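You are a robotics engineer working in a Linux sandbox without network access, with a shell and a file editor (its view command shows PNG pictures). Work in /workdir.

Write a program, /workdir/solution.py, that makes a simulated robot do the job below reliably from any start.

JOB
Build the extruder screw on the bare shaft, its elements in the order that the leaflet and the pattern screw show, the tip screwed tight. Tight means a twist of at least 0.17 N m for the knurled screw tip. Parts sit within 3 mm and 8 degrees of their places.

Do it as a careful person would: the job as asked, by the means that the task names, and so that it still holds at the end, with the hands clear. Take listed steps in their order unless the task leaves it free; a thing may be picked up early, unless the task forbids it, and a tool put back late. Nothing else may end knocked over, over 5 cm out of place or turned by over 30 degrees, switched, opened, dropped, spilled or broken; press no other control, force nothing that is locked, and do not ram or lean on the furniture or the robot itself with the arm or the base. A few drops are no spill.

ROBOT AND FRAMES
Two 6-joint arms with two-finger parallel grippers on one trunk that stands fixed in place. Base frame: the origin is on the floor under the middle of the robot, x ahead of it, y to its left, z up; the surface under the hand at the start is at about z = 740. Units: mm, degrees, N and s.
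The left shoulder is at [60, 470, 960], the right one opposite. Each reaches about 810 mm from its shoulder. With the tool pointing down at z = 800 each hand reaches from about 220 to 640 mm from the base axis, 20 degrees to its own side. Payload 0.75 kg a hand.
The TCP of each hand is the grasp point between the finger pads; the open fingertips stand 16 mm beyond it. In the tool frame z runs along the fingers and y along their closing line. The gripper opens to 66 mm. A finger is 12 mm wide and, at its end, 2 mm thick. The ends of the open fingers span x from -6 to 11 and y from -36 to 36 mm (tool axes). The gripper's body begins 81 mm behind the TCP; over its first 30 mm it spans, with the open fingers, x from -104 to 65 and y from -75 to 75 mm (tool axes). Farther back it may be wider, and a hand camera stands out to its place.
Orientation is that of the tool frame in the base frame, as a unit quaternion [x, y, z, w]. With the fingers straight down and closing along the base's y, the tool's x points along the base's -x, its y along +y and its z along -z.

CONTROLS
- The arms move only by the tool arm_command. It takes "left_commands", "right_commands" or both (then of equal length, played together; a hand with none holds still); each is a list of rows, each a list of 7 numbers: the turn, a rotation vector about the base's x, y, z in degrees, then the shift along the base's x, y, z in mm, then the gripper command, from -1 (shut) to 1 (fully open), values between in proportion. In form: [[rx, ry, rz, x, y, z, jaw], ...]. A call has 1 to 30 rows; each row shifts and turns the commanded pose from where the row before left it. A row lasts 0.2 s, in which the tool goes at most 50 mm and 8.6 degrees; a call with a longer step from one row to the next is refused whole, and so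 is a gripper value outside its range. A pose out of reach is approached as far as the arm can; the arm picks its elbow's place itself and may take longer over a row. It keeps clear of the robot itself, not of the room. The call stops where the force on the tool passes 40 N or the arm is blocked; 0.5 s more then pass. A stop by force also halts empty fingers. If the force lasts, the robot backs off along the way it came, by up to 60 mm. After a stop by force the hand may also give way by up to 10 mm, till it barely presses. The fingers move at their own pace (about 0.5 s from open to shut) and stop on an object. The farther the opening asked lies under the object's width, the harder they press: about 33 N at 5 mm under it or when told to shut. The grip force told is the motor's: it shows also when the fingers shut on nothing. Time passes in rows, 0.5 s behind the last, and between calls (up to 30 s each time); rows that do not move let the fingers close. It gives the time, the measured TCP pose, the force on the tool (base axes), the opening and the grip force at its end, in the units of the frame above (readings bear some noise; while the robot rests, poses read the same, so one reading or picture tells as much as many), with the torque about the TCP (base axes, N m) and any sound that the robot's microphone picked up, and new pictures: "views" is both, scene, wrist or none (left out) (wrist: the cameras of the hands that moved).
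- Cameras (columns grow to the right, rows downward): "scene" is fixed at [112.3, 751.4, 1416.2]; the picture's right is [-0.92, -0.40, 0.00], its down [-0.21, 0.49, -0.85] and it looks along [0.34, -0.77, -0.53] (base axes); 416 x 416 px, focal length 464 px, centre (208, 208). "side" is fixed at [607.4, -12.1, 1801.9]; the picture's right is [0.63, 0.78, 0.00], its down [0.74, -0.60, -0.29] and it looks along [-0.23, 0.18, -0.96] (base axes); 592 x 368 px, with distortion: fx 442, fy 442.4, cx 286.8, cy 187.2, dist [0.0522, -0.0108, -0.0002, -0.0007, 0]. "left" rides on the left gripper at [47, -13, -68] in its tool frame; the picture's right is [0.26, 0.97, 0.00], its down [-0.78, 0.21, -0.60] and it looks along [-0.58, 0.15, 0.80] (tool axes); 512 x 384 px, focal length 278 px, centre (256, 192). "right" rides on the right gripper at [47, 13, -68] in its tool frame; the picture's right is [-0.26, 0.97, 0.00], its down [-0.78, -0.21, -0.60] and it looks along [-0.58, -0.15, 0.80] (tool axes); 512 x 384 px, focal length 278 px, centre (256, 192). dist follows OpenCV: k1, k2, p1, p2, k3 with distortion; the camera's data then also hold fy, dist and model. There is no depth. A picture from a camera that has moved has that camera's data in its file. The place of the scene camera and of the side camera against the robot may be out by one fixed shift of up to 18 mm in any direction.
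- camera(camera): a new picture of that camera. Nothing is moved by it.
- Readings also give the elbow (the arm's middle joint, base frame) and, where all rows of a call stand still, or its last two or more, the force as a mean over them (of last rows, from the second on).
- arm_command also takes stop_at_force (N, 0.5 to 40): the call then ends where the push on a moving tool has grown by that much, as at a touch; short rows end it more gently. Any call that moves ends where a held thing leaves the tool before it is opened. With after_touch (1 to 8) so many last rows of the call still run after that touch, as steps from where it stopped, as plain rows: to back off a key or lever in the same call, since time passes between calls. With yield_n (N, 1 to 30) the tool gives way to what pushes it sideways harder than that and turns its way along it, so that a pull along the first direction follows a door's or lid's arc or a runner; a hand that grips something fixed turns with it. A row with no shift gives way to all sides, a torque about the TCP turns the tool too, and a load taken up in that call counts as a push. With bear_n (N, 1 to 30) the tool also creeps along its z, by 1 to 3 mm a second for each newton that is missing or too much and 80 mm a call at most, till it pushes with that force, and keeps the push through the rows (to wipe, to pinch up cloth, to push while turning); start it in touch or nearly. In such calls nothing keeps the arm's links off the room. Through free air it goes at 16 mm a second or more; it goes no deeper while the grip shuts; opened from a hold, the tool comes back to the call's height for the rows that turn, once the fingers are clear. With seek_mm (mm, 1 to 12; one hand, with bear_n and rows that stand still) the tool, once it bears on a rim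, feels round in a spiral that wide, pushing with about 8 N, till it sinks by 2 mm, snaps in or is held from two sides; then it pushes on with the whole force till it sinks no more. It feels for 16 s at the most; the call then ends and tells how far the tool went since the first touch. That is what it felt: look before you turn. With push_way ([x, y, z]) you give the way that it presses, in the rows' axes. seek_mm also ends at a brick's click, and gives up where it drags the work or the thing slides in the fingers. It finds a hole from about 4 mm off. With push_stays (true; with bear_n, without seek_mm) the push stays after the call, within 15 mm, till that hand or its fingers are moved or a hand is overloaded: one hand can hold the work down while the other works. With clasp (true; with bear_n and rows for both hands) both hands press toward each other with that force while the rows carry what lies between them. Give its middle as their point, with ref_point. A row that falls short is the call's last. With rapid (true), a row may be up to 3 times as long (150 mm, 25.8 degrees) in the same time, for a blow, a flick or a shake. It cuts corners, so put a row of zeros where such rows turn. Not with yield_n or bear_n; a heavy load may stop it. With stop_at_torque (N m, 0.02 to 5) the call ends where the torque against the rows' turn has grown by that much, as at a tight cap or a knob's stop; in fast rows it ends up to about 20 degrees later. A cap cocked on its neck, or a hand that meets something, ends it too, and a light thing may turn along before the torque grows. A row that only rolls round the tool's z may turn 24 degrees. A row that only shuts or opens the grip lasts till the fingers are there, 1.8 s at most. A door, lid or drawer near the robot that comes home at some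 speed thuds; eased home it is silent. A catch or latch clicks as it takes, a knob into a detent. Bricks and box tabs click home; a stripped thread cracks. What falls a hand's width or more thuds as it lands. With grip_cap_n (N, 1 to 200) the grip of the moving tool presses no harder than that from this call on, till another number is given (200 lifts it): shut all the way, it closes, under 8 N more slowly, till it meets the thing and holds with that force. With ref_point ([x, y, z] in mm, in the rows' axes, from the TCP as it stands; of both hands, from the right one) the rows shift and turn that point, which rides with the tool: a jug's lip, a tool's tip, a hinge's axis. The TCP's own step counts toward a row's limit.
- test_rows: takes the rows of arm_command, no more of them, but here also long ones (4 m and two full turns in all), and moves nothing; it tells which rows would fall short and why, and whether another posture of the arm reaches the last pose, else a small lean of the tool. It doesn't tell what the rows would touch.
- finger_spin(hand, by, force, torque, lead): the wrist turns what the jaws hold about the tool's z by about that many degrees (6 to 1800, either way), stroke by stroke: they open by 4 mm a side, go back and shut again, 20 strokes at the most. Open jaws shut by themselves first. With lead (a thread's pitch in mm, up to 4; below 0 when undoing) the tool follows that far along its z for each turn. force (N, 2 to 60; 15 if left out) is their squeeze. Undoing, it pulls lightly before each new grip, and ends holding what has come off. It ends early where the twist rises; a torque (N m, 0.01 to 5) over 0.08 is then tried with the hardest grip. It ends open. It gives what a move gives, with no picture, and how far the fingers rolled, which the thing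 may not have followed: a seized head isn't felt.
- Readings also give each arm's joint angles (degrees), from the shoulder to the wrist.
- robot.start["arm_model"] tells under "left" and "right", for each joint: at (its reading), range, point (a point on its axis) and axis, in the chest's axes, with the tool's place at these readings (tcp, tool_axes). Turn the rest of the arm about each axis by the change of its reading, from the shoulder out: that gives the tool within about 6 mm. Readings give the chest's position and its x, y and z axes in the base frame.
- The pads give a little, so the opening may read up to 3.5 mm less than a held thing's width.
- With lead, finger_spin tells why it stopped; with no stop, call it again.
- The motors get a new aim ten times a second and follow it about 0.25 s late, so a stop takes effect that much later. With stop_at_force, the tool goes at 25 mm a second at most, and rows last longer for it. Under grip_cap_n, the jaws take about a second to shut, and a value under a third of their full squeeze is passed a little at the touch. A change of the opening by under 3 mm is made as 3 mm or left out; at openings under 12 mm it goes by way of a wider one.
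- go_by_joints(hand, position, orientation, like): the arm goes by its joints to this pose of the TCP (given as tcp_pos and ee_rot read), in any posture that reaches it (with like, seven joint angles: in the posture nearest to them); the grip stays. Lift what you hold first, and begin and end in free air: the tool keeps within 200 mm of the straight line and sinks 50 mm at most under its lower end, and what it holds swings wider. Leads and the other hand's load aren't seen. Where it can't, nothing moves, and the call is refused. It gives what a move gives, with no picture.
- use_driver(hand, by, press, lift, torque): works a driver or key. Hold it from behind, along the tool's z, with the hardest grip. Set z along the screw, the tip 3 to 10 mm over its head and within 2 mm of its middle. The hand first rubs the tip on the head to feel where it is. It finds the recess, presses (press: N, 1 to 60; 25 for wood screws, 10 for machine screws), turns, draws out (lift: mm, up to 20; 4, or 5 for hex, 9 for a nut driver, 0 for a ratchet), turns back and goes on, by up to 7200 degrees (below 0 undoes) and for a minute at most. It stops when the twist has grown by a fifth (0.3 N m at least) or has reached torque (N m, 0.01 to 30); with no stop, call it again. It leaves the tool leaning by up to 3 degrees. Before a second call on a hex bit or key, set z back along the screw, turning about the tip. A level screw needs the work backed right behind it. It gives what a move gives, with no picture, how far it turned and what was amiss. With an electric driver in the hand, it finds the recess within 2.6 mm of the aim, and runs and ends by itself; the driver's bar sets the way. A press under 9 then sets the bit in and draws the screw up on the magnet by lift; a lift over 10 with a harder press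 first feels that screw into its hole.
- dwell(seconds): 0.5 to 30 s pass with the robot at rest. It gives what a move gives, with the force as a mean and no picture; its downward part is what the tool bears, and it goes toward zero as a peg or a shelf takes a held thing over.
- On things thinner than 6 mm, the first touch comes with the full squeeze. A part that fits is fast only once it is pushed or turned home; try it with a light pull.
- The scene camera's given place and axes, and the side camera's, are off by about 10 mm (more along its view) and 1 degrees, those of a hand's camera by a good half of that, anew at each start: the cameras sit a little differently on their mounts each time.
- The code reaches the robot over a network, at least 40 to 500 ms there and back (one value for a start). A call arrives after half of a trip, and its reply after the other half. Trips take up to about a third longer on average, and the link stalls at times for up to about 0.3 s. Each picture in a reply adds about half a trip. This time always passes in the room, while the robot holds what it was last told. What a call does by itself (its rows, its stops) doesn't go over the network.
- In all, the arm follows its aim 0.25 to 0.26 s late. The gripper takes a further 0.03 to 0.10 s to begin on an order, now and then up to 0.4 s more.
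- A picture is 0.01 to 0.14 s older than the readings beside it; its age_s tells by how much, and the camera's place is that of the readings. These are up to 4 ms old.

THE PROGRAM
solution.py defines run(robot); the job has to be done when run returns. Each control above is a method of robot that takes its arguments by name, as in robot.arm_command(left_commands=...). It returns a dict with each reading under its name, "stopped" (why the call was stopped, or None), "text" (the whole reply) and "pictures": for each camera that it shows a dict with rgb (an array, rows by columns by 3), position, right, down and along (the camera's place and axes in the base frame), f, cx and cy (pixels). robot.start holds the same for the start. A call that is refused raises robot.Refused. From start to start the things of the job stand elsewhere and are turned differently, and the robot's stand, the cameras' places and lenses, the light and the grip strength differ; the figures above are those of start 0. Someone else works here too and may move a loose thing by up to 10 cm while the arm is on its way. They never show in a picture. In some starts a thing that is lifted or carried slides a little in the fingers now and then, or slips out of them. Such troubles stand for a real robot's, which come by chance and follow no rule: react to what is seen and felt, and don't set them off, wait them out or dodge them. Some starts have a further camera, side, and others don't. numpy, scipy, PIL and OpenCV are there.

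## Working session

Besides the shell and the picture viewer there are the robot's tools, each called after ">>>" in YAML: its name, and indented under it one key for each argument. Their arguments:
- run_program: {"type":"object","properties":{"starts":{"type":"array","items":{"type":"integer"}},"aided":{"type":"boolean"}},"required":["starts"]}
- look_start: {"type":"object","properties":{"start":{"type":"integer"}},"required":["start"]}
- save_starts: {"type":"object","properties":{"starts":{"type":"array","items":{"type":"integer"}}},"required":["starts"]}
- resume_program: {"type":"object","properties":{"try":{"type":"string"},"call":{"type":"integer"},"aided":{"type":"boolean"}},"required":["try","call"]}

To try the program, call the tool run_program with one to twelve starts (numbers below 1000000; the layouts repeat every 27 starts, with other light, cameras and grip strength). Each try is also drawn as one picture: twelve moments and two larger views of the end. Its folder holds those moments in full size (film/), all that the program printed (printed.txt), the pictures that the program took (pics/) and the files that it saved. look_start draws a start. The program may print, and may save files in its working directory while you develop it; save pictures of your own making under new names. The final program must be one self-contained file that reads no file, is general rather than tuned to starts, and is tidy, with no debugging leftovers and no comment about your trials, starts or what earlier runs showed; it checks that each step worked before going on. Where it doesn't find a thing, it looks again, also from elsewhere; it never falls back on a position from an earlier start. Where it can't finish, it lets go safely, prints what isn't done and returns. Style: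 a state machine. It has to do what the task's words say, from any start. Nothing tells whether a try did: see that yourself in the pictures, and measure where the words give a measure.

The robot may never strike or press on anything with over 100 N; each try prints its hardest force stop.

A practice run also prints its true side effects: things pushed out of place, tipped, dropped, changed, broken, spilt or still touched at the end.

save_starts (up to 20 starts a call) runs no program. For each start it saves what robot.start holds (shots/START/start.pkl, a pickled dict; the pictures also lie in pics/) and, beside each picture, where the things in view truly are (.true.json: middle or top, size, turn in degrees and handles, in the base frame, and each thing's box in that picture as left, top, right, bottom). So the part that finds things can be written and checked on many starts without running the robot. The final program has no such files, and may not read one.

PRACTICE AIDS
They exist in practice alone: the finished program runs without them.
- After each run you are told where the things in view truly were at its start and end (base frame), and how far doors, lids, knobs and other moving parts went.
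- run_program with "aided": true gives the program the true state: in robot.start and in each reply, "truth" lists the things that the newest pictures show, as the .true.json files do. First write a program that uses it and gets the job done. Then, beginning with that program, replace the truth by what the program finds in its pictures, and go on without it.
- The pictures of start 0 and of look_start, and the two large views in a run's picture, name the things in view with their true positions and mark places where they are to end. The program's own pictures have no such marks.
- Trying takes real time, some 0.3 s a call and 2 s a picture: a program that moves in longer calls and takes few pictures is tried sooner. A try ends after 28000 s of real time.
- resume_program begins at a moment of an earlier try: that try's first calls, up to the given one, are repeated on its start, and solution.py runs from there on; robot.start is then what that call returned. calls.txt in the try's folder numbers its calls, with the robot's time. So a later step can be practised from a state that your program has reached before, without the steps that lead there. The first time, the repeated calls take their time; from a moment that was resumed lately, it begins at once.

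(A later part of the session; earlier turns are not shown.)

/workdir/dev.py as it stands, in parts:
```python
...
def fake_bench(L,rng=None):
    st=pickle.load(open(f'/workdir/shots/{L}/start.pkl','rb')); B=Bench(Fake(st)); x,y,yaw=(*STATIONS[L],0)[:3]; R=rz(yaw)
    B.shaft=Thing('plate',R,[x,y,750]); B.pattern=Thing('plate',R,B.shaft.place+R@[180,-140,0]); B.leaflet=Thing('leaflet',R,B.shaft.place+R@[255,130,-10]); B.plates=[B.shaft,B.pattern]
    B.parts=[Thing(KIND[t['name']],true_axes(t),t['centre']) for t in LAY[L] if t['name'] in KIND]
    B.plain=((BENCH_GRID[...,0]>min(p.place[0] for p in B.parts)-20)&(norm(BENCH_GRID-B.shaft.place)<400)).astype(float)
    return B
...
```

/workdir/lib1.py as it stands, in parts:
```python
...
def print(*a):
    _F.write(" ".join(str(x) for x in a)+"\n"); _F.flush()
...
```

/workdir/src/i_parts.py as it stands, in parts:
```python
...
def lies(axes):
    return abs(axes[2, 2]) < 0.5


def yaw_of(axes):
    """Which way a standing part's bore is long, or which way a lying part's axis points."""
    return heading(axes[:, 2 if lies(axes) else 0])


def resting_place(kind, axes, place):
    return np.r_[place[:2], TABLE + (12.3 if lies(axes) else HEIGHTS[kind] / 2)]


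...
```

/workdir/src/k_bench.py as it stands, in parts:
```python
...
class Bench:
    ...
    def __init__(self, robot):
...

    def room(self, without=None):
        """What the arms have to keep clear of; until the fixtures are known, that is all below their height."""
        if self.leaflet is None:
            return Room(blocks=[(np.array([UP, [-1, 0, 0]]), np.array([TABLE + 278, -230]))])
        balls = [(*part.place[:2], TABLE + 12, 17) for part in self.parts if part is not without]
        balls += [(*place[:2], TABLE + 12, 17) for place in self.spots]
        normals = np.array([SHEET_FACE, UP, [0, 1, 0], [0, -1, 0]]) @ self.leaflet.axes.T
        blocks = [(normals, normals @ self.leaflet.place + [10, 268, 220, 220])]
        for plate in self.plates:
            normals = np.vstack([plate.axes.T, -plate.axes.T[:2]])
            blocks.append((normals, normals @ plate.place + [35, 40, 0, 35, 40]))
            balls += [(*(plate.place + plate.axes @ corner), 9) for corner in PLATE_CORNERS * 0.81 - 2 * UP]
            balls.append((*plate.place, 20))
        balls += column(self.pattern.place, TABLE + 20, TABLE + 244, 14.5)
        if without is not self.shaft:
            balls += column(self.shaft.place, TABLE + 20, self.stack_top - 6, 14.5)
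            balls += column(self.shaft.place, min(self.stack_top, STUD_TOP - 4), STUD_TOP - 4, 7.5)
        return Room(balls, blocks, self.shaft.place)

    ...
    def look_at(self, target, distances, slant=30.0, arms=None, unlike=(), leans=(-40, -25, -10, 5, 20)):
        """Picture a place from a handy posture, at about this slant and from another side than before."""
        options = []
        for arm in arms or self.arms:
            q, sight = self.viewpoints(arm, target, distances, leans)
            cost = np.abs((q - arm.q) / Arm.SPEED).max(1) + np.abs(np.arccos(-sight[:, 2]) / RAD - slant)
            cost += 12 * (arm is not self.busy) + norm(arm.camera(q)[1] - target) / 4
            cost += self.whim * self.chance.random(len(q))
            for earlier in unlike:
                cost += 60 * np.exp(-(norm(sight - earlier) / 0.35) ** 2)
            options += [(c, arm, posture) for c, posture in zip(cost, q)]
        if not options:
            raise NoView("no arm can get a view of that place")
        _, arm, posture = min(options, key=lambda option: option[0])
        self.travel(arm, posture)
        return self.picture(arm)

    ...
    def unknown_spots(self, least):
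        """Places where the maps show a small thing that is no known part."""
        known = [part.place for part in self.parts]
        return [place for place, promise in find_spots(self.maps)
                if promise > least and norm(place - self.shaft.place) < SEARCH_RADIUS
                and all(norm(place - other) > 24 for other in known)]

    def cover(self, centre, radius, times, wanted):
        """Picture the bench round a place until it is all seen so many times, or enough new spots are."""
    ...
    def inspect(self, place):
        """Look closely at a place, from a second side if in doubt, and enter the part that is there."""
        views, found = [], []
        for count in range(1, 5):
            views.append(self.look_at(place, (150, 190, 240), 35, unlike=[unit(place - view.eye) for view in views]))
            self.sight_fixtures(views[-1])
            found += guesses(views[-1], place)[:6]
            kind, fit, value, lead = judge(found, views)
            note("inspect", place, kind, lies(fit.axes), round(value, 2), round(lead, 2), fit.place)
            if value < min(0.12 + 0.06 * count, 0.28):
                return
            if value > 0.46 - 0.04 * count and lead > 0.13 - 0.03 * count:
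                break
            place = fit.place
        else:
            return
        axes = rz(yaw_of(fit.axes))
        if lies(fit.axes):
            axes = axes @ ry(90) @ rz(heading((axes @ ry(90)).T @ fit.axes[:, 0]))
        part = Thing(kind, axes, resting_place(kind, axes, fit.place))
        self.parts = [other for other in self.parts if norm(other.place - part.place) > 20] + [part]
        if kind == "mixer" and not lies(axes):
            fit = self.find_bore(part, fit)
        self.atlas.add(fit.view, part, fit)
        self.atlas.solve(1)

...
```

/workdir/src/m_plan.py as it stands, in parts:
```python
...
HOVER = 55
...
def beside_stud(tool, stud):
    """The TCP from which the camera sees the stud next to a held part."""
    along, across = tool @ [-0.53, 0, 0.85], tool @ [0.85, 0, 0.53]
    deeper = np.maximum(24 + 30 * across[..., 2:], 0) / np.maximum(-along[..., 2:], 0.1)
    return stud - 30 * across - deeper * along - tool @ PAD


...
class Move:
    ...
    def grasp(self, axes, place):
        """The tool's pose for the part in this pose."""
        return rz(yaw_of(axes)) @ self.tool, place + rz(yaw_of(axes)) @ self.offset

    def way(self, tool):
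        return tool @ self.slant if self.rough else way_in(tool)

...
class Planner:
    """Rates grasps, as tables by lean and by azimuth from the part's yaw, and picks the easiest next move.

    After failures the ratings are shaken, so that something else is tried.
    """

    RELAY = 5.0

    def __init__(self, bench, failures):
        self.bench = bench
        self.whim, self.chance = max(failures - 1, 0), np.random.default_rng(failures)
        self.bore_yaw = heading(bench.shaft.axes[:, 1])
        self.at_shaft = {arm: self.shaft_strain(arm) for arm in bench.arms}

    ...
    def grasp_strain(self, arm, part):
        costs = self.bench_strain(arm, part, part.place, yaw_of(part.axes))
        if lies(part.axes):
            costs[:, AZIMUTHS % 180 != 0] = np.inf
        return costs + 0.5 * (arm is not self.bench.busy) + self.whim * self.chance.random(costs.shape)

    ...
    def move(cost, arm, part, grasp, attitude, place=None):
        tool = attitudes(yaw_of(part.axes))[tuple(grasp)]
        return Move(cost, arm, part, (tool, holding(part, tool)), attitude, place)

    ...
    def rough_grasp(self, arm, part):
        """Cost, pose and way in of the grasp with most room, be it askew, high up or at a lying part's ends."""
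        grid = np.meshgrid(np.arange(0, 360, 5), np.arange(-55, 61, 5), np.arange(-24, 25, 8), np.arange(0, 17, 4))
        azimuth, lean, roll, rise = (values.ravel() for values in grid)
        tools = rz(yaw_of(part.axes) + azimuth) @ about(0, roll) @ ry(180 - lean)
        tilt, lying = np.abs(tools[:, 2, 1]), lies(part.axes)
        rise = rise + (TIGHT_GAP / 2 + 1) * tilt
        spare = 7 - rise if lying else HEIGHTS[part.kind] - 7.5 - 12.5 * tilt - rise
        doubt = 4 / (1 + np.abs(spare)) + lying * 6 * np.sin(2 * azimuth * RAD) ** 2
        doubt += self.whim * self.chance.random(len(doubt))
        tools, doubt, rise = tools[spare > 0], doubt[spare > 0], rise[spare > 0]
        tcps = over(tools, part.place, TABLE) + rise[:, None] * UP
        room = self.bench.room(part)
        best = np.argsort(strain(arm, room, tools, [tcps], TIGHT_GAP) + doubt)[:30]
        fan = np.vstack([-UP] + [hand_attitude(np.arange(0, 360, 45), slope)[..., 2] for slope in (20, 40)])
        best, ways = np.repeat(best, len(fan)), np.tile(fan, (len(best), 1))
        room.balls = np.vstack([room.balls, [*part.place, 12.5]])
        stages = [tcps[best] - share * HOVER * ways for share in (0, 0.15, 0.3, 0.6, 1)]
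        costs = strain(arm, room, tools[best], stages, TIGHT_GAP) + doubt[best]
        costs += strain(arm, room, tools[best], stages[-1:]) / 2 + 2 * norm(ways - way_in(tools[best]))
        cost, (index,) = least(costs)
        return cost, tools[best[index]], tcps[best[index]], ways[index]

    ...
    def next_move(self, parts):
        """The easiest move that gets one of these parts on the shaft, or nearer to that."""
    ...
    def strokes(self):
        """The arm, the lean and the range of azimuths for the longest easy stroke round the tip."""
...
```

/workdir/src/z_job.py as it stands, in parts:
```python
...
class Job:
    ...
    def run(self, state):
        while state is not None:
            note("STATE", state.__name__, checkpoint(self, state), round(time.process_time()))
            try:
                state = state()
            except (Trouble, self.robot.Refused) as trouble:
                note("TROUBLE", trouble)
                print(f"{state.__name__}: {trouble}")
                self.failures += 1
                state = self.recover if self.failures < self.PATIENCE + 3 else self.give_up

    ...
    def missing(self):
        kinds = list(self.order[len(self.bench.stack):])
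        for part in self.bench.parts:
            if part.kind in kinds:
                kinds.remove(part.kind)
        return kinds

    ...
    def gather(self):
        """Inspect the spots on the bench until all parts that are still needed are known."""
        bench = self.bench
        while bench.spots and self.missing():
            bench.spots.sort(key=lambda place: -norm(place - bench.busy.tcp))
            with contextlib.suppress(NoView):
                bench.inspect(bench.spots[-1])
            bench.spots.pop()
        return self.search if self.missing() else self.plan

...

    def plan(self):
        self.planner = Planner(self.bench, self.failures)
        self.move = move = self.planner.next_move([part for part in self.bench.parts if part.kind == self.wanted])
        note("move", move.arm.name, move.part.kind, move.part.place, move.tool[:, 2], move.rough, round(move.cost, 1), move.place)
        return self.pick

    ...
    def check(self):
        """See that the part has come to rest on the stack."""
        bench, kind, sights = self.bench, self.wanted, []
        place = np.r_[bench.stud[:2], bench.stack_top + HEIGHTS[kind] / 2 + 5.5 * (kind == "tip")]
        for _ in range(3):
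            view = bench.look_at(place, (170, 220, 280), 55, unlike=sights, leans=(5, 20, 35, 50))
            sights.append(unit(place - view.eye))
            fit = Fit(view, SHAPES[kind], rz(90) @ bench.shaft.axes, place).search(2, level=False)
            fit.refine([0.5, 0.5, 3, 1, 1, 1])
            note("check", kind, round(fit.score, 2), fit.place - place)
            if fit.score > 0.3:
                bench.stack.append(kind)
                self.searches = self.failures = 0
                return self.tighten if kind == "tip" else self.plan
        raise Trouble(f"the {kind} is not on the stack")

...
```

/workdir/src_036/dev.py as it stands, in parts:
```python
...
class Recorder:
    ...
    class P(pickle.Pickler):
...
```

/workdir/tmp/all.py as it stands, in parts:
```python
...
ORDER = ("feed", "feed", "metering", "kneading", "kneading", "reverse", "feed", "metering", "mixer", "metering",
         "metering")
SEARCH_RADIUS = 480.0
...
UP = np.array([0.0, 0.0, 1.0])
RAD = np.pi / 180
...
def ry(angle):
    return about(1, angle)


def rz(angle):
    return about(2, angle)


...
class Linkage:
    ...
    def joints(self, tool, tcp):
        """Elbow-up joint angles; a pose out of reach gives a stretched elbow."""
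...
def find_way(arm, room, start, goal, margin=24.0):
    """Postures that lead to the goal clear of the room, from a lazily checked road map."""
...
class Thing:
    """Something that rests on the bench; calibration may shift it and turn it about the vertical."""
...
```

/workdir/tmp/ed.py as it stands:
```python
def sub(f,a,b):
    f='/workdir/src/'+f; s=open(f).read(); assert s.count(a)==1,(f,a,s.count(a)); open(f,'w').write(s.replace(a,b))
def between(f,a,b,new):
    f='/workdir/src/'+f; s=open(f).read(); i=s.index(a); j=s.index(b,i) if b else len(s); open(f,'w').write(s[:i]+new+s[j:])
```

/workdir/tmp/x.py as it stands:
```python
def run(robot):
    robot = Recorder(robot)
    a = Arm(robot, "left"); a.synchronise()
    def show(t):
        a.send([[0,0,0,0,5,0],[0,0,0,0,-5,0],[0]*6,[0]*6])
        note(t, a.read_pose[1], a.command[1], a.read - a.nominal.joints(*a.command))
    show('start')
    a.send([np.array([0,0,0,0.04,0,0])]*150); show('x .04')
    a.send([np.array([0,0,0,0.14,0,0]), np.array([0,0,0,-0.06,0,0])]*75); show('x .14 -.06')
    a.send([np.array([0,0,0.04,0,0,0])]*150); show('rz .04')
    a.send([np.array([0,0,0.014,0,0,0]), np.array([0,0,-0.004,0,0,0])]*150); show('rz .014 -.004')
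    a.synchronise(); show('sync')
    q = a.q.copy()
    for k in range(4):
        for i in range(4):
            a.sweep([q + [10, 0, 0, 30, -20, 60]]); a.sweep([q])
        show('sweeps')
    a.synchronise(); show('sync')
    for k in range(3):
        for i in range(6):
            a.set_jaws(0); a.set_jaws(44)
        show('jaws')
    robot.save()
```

```bash
cd /workdir/tmp && python - <<'EOF'
from ed import *
sub('k_bench.py','            cost += self.whim * self.chance.random(len(q))\n','            cost += 10 * self.shake(len(q))\n')
sub('k_bench.py','''    def room(self, without=None):''','''    def shake(self, shape):
        """Chance additions to ratings; they grow with each setback, so that something else is tried."""
        return self.whim * self.chance.random(shape)

    def room(self, without=None):''')
sub('k_bench.py','from a second side if in doubt','from more sides while in doubt')
sub('m_plan.py','''picks the easiest next move.

    After failures the ratings are shaken, so that something else is tried.
    """''','''picks the easiest next move."""''')
sub('m_plan.py','def __init__(self, bench, failures):','def __init__(self, bench):')
sub('m_plan.py','        self.whim, self.chance = max(failures - 1, 0), np.random.default_rng(failures)\n','')
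sub('m_plan.py','self.whim * self.chance.random(costs.shape)','self.bench.shake(costs.shape)')
sub('m_plan.py','''* 6 * np.sin(2 * azimuth * RAD) ** 2
        doubt += self.whim * self.chance.random(len(doubt))''','''* 6 * np.sin(2 * azimuth * RAD) ** 2 + self.bench.shake(len(rise))''')
sub('z_job.py','Planner(self.bench, self.failures)','Planner(self.bench)')
sub('z_job.py','''            try:
                state = state()''','''            self.bench.whim = max(self.failures + self.searches - 1, 0)
            try:
                state = state()''')
between('z_job.py','        return self.search if self.missing() else self.plan','    def plan(self):','''        at_hand = any(part.kind == self.wanted for part in bench.parts)
        return self.plan if at_hand and (self.searches or not self.missing()) else self.search

    def search(self):
        """Picture the bench afresh for parts that are missing; if that doesn't help, doubt the known ones too."""
        bench = self.bench
        self.searches += 1
        if self.searches > 6:
            print("Not found: " + ", ".join(self.missing()) + ".")
            return self.give_up
        if self.searches % 3 == 0:
            bench.parts = []
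        bench.maps = []
        bench.cover(bench.shaft.place, SEARCH_RADIUS, 2, len(self.missing()) + self.searches - 1)
        bench.spots = bench.unknown_spots(0.2)
        return self.gather

''')
sub('z_job.py','return self.tighten if kind == "tip" else self.plan','return self.tighten if kind == "tip" else self.gather')
EOF
cd /workdir; cat >> dev.py <<'EOF'
_restore=restore
def restore(path,robot):
    job,s=_restore(path,robot)
    if not hasattr(job.bench,'whim'): job.bench.whim,job.bench.chance=0,np.random.default_rng(0)
    return job,s
def simulate(B,verbose=False,limit=40):
    """planner only: returns list of (kind,cost,type) or failure text"""
    out=[]; order=ORDER+('tip',); rng=np.random.default_rng(0)
    park={a:np.array([12.0*a.side,-24,104,0,95,0]) for a in B.arms}
    while len(B.stack)<12 and len(out)<limit:
        kind=order[len(B.stack)]; P=Planner(B)
        try: m=P.next_move([p for p in B.parts if p.kind==kind])
        except Trouble as e: return out,f'{e} {[p.place for p in B.parts if p.kind==kind]}'
        arm,part=m.arm,m.part; B.busy=arm; arm.gap=44; arm.load=None
        tool,tcp=m.grasp(part.axes,part.place); q=arm.linkage.joints(tool,tcp-HOVER*m.way(tool))
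        out.append((kind[:2]+('' if m.place is None else 'X' if m.rough else 'R')+f'{m.cost:.0f}'))
        try:
            find_way(arm,B.room(),park[arm],q); B.parts.remove(part); arm.gap=24; arm.load=(part.place-tcp)@tool
            if m.place is None: goal=arm.linkage.joints(m.attitude,beside_stud(m.attitude,B.stud)+10*UP)
            else: goal=arm.linkage.joints(m.attitude,np.r_[m.place[:2],755]-m.attitude@arm.load-HOVER*m.way(m.attitude))
            find_way(arm,B.room(),q,goal)
        except Trouble as e: return out,f'{e} {part.place}'
        arm.load=None
        if m.place is None: B.stack.append(kind)
        else:
            axes=m.attitude@tool.T@part.axes
            axes=rz(yaw_of(axes))@(ry(90) if lies(axes) else np.eye(3))
            B.parts.append(Thing(kind,axes,resting_place(kind,axes,m.place)))
    if len(B.stack)<12: return out,'loops'
    try: a,lean,first,span=Planner(B).strokes()
    except Trouble as e: return out,str(e)
    return out+[f'{a.name[0]}{lean}/{span}'],None
EOF
cat > tmp/k.py <<'EOF'
from dev import *
for L in range(int(sys.argv[1]),27,2):
    t=time.time(); out,err=simulate(fake_bench(L)); print(L,*out,err or '',round(time.time()-t),flush=True)
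EOF
(./py tmp/k.py 0 > tmp/o1.txt 2>&1 & ./py tmp/k.py 1 > tmp/o2.txt 2>&1; wait); sort -n tmp/o1.txt tmp/o2.txt
```

```text
0 fe2 fe2 me1 kn1 kn1 re2 fe2 me1 mi1 me1 me3 tiR10 ti3 l45/90  5
1 fe2 fe2 me1 kn1 kn1 re2 fe4 me1 mi1 me1 me1 ti3 l45/90  4
2 fe4 fe4 me3 kn4 kn4 re3 feX17 fe3 me2 mi5 me2 me4 tiR11 ti3 l45/90  7
3 fe2 fe2 me1 kn1 kn2 re1 fe3 me2 mi2 me2 me3 tiR10 ti3 r45/90  4
4 fe2 fe1 me3 kn2 kn2 re3 fe2 me3 mi2 me3 me2 tiX22 ti4 l45/90  9
5 fe3 fe5 me1 kn1 kn2 re1 fe5 me1 mi1 me1 me1 ti4 l45/90  4
6 fe3 fe3 me3 kn3 kn3 re3 fe4 me3 mi3 me3 meR13 me3 ti3 l45/90  3
7 fe4 fe3 me3 kn3 kn3 re4 fe3 me3 mi3 me3 me4 tiR9 ti3 r45/90  3
8 fe2 fe1 me1 kn1 kn2 re3 fe2 me1 mi1 me1 me3 tiR13 ti3 r45/90  5
9 fe2 fe2 me1 kn1 kn3 re3 fe3 me2 mi2 me2 me2 ti4 l45/90  4
10 fe2 fe1 me1 kn1 kn2 re2 fe1 me1 mi1 me2 me3 tiR10 ti3 r35/90  6
11 fe2 fe2 me2 kn2 kn2 re3 fe2 me2 mi2 me2 me3 tiR11 ti3 r45/90  4
12 fe2 fe2 me2 kn1 kn2 re1 fe2 me1 mi2 me2 me1 tiR11 ti3 r45/90  6
13 fe3 fe6 me2 kn1 kn1 re2 feR10 fe2 me1 mi3 me1 me2 tiR11 ti3 l45/90  6
14 fe2 fe3 me2 kn1 kn4 re3 fe3 me2 mi2 me3 me3 tiR10 ti3 l45/90  5
15 fe2 fe2 me2 kn2 kn3 re2 fe2 me2 mi2 me2 me5 tiX21 tiR10 ti3 l45/90  7
16 fe2 fe2 me2 kn2 kn2 re2 fe2 me2 mi2 me2 me2 ti4 l45/90  4
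17 fe2 fe2 me2 kn1 kn4 re2 fe3 me2 mi2 me2 me2 ti3 l45/90  4
18 fe3 fe2 me2 kn2 kn3 re2 fe4 me2 mi2 me2 me4 ti4 l45/90  3
19 fe3 fe3 me3 kn3 kn3 re3 fe3 me3 mi3 me3 me6 ti3 r45/90  3
20 fe2 fe2 me2 kn2 kn3 re1 fe2 me2 mi1 me2 me3 tiR10 ti3 l45/90  5
21 fe2 fe2 me1 kn2 kn3 re2 fe2 me1 mi2 me2 me4 tiR11 ti3 r45/90  6
22 fe2 fe1 me1 kn1 kn1 re1 feR8 fe2 me1 mi2 me1 me3 tiR10 ti3 r45/90  7
23 fe2 fe2 me1 kn1 kn4 re2 fe2 me1 mi3 me1 me2 tiR11 ti3 l35/90  5
24 fe2 fe2 me2 kn2 kn3 re3 fe3 me2 mi3 me2 me5 tiR10 ti3 l45/90  4
25 fe3 fe3 me3 kn3 kn4 re3 fe3 me3 mi3 me4 me5 ti3 l45/90  3
26 fe2 fe1 me1 kn2 kn2 re3 fe3 me2 mi1 me3 me4 tiR10 ti3 r45/90  5
```

```bash
cd /workdir && cat build.sh && wc -l src/*.py
```

```text
#!/bin/bash
# ./build.sh tmp/x.py : dev build ; ./build.sh : final build (note() lines are dropped)
cd /workdir; if [ -n "$1" ]; then cat src/[a-z]_*.py src/dev.py $1 > solution.py; else cat src/[a-z]_*.py | grep -v '^ *note(' > solution.py; fi; python -m py_compile solution.py
   154 src/a_geometry.py
    80 src/b_room.py
   238 src/c_arm.py
   112 src/d_view.py
    38 src/dev.py
    58 src/e_fingers.py
   206 src/f_shapes.py
    98 src/g_atlas.py
    53 src/h_station.py
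   124 src/i_parts.py
   316 src/k_bench.py
   237 src/m_plan.py
    72 src/n_hand.py
    86 src/o_turn.py
   275 src/z_job.py
  2147 total
```

```bash
cd /workdir && cat src/z_job.py
```

```text
# ---------------------------------------------------------------- the job

class Job:
    """The state machine: each state is a method that does one step, checks it and returns the next state."""

    PATIENCE = 12

    def __init__(self, robot):
        self.robot = robot
        self.bench = Bench(robot)
        self.order = ORDER + ("tip",)
        self.planner = self.move = self.grip = None
        self.searches = self.failures = 0

    def run(self, state):
        while state is not None:
            note("STATE", state.__name__, checkpoint(self, state), round(time.process_time()))
            self.bench.whim = max(self.failures + self.searches - 1, 0)
            try:
                state = state()
            except (Trouble, self.robot.Refused) as trouble:
                note("TROUBLE", trouble)
                print(f"{state.__name__}: {trouble}")
                self.failures += 1
                state = self.recover if self.failures < self.PATIENCE + 3 else self.give_up

    @property
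    def wanted(self):
        return self.order[len(self.bench.stack)]

    def missing(self):
        kinds = list(self.order[len(self.bench.stack):])
        for part in self.bench.parts:
            if part.kind in kinds:
                kinds.remove(part.kind)
        return kinds

    def survey(self):
        bench = self.bench
        for arm in bench.arms:
            arm.synchronise()
        bench.find_station()
        note("station", bench.shaft.place, yaw_of(bench.shaft.axes), bench.pattern.place, bench.leaflet.place, yaw_of(bench.leaflet.axes))
        bench.cover(bench.shaft.place, SEARCH_RADIUS, 2, len(self.order))
        bench.spots = bench.unknown_spots(0.3)
        return self.gather

    def gather(self):
        """Inspect the spots on the bench until all parts that are still needed are known."""
        bench = self.bench
        while bench.spots and self.missing():
            bench.spots.sort(key=lambda place: -norm(place - bench.busy.tcp))
            with contextlib.suppress(NoView):
                bench.inspect(bench.spots[-1])
            bench.spots.pop()
        at_hand = any(part.kind == self.wanted for part in bench.parts)
        return self.plan if at_hand and (self.searches or not self.missing()) else self.search

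    def search(self):
        """Picture the bench afresh for parts that are missing; if that doesn't help, doubt the known ones too."""
        bench = self.bench
        self.searches += 1
        if self.searches > 6:
            print("Not found: " + ", ".join(self.missing()) + ".")
            return self.give_up
        if self.searches % 3 == 0:
            bench.parts = []
        bench.maps = []
        bench.cover(bench.shaft.place, SEARCH_RADIUS, 2, len(self.missing()) + self.searches - 1)
        bench.spots = bench.unknown_spots(0.2)
        return self.gather

    def plan(self):
        self.planner = Planner(self.bench)
        self.move = move = self.planner.next_move([part for part in self.bench.parts if part.kind == self.wanted])
        note("move", move.arm.name, move.part.kind, move.part.place, move.tool[:, 2], move.rough, round(move.cost, 1), move.place)
        return self.pick

    def pick(self):
        """Close in on the part by two pictures, grip it and lift it."""
        bench, move, arm, part = self.bench, self.move, self.move.arm, self.move.part
        arm.set_jaws(OPEN_GAP)
        tool, tcp = move.grasp(part.axes, part.place)
        bench.travel(arm, arm.linkage.joints(tool, tcp - HOVER * move.way(tool)))
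        for count, short in ((1, HOVER), (2, 16)):
            arm.settle(tool, tcp - short * move.way(tool), 2.5, 2)
            if not bench.sight_part(bench.picture(arm), part):
                bench.parts.remove(part)
                bench.spots = [part.place]
                raise Trouble(f"the {part.kind} is no longer where it was")
            axes, place = bench.atlas.seen_lately(part, count)
            tool, tcp = move.grasp(axes, place)
            arm.set_jaws(move.gap)
        arm.settle(tool, tcp, 1.0, 3, step=6)
        note("at grasp", arm.tcp - tcp, place - part.place, arm.reply[arm.name + "_wrist_force"])
        arm.set_jaws(0)
        bench.parts.remove(part)
        self.grip = Grip(arm, part.kind, axes, place)
        self.grip.make_sure()
        arm.glide(tool, tcp - HOVER * move.way(tool), step=8, learn=False)
        self.grip.make_sure()
        note("lifted", arm.gap)
        return self.thread if move.place is None else self.set_down

    def set_down(self):
        bench, move, grip, arm, tool = self.bench, self.move, self.grip, self.grip.arm, self.move.attitude

        def resting():
            return np.r_[(move.place - tool @ grip.place)[:2], TABLE - 0.5 + grip.depth(tool)]

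        bench.travel(arm, arm.linkage.joints(tool, resting() - HOVER * move.way(tool)))
        if not move.rough:
            grip.measure(bench.picture(arm))
        arm.settle(tool, resting() - 7 * move.way(tool), 1.5, 2, step=10)
        arm.glide(tool, resting(), step=2, learn=False)
        bench.spots = [np.r_[move.place[:2], TABLE + 10]]
        self.failures += 1
        self.let_go(HOVER)
        return self.gather

    def let_go(self, back):
        arm = self.bench.busy
        arm.set_jaws(OPEN_GAP)
        arm.load = self.grip = None
        tool, tcp = arm.pose
        arm.glide(tool, tcp - back * (self.move.way(tool) if self.move else way_in(tool)), step=12)

    def upright(self, shaft_axes):
        """The held part's attitude for going on the shaft, near to the planned one."""
        axes = straightened(self.move.attitude @ self.grip.axes, UP)
        if self.grip.kind == "tip":
            return axes
        return rz(wrap(heading(shaft_axes[:, 1]) - yaw_of(axes), 180)) @ axes

    def sight_stud(self):
        """Picture the held part and the stud together, from two places."""
        bench, grip, arm = self.bench, self.grip, self.grip.arm
        tool = grip.tool_for(self.upright(bench.shaft.axes), bench.stud)[0]
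        tcp = beside_stud(tool, bench.stud)
        bench.travel(arm, arm.linkage.joints(tool, tcp + 10 * UP))
        for aside in (-12, 12):
            arm.settle(tool, tcp + aside * tool[:, 1], 3, 2)
            view = bench.picture(arm)
            grip.measure(view)
            seen = bench.sight_fixtures(view)
            note("stud", seen)
        bench.atlas.solve(1)
        axes, place = bench.atlas.seen_lately(bench.shaft, 2)
        note("shaft", bench.shaft.place, place - bench.shaft.place)
        return self.upright(axes), place + (STUD_TOP - bench.shaft.place[2]) * UP

    def lower(self, axes, foot):
        """Move the held part's underside to a point, or press toward it."""
        self.grip.arm.glide(*self.grip.tool_for(axes, foot), step=3, learn=False)
        note("lower", foot, self.grip.foot - foot, self.grip.arm.reply[self.grip.arm.name + "_wrist_force"])

    def feel_in(self, axes, rim, depth):
        """Sink the held part so deep past a rim: where it lands on it, rub it round in a widening spiral."""
        grip, arm, aim = self.grip, self.grip.arm, rim - (depth + 5) * UP
        arm.settle(*grip.tool_for(axes, rim + 5 * UP), 0.7, 4, step=10)
        note("hover", grip.foot - rim)
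        self.lower(axes, aim)
        sunk = max(rim[2], grip.foot[2] - 0.4) - depth
        for start in range(0, 1800, 180):
            if grip.foot[2] < sunk:
                break
            angles = start + np.arange(0, 181, 30)
            feet = aim + rz(angles)[..., 0] * (0.8 + angles[:, None] / 450)
            spins = rz((grip.kind != "tip") * np.minimum(angles / 90, 9) * np.sin(0.8 * angles * RAD))
            path = arm.linkage.joints(*grip.tool_for(spins @ axes, feet))
            arm.follow(path[1:], path[0], learn=False)
            note("spiral", start, grip.foot - rim, arm.reply[arm.name + "_wrist_force"])
        return grip.foot[2] < sunk

    def start_thread(self, axes):
        """Turn the tip into its thread and try it with a light pull."""
        grip, foot, axes = self.grip, self.grip.foot, rz(-12) @ axes
        self.lower(axes, foot - 3 * UP)
        foot = grip.foot
        self.lower(axes, foot + 8 * UP)
        if grip.foot[2] > foot[2] + 3:
            raise Trouble("the tip's thread doesn't take")

    def thread(self):
        """Put the held part on the shaft: the tip into its thread, an element on the flats, down which it slides."""
        axes, stud = self.sight_stud()
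        if self.grip.kind == "tip":
            self.feel_in(axes, stud, 1.8)
            self.start_thread(axes)
        elif self.feel_in(axes, stud, 4) and self.feel_in(axes, np.r_[stud[:2], FLATS_TOP], 4):
            self.lower(axes, np.r_[stud[:2], max(LET_GO_LEVEL, self.bench.stack_top)])
        else:
            raise Trouble(f"the {self.grip.kind} doesn't go on the shaft")
        self.let_go(max(STUD_TOP + 12 - self.grip.foot[2], 40))
        return self.check

    def check(self):
        """See that the part has come to rest on the stack."""
        bench, kind, sights = self.bench, self.wanted, []
        place = np.r_[bench.stud[:2], bench.stack_top + HEIGHTS[kind] / 2 + 5.5 * (kind == "tip")]
        for _ in range(3):
            view = bench.look_at(place, (170, 220, 280), 55, unlike=sights, leans=(5, 20, 35, 50))
            sights.append(unit(place - view.eye))
            fit = Fit(view, SHAPES[kind], rz(90) @ bench.shaft.axes, place).search(2, level=False)
            fit.refine([0.5, 0.5, 3, 1, 1, 1])
            note("check", kind, round(fit.score, 2), fit.place - place)
            if fit.score > 0.3:
                bench.stack.append(kind)
                self.searches = self.failures = 0
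                return self.tighten if kind == "tip" else self.gather
        raise Trouble(f"the {kind} is not on the stack")

    def tighten(self):
        """Turn the tip until the fingers have slipped on it in three strokes running, and see that it is seated."""
        turner = Turner(self.bench, *self.planner.strokes())
        note("strokes", turner.arm.name, turner.lean, turner.azimuths)
        turner.approach()
        turned = slips = 0
        while slips < 3:
            angle, slipped = turner.stroke()
            turned, slips = turned + angle, (slips + 1) * slipped
            if turned > 9 * 360:
                raise Trouble("the tip doesn't get tight")
        gap = turner.sight()
        if gap is not None and gap > 0.9:
            raise Trouble("the tip is not seated")
        turner.leave()
        return self.finish

    def finish(self):
        for arm in self.bench.arms:
            self.bench.park(arm)
        print("The screw is built and its tip is tight.")

    def recover(self):
        """Get the hand clear, then try again with what it holds or look for what it has lost."""
        bench, grip, arm = self.bench, self.grip, self.bench.busy
        at_shaft = grip is not None and norm((grip.foot - bench.stud)[:2]) < 15
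        if grip is not None and grip.holds:
            tool, tcp = arm.pose
            arm.glide(tool, tcp + max(at_shaft * (STUD_TOP + 12 - grip.foot[2]), 12) * UP, step=4, learn=False)
            arm.synchronise()
            grip.failures += 1
            if self.move.place is None and grip.failures < 2 and self.failures < self.PATIENCE:
                return self.thread
            self.move.turn_back()
            return self.set_down
        if grip is not None and not at_shaft:
            bench.spots = [np.r_[grip.foot[:2], TABLE + 10]]
        if arm is not None:
            self.let_go(40 * (grip is not None or arm.clearance(bench.room(), arm.q)[0] < 20))
            arm.synchronise()
        if self.failures >= self.PATIENCE:
            return self.give_up
        if bench.leaflet is None:
            return self.survey
        return self.check if at_shaft else self.tighten if "tip" in bench.stack else self.gather

    def give_up(self):
        """Let go, get the hands clear if that can be done, and tell what is left to do."""
        left = [f"fit the {kind}" for kind in self.order[len(self.bench.stack):]] + ["tighten the tip"]
        print("Not done: " + ", ".join(left) + ".")
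        try:
            for arm in self.bench.arms:
                arm.set_jaws(OPEN_GAP)
                self.bench.park(arm)
        except (Trouble, self.robot.Refused) as trouble:
            print(f"The hands are not parked: {trouble}")


def run(robot):
    job = Job(robot)
    job.run(job.survey)
```

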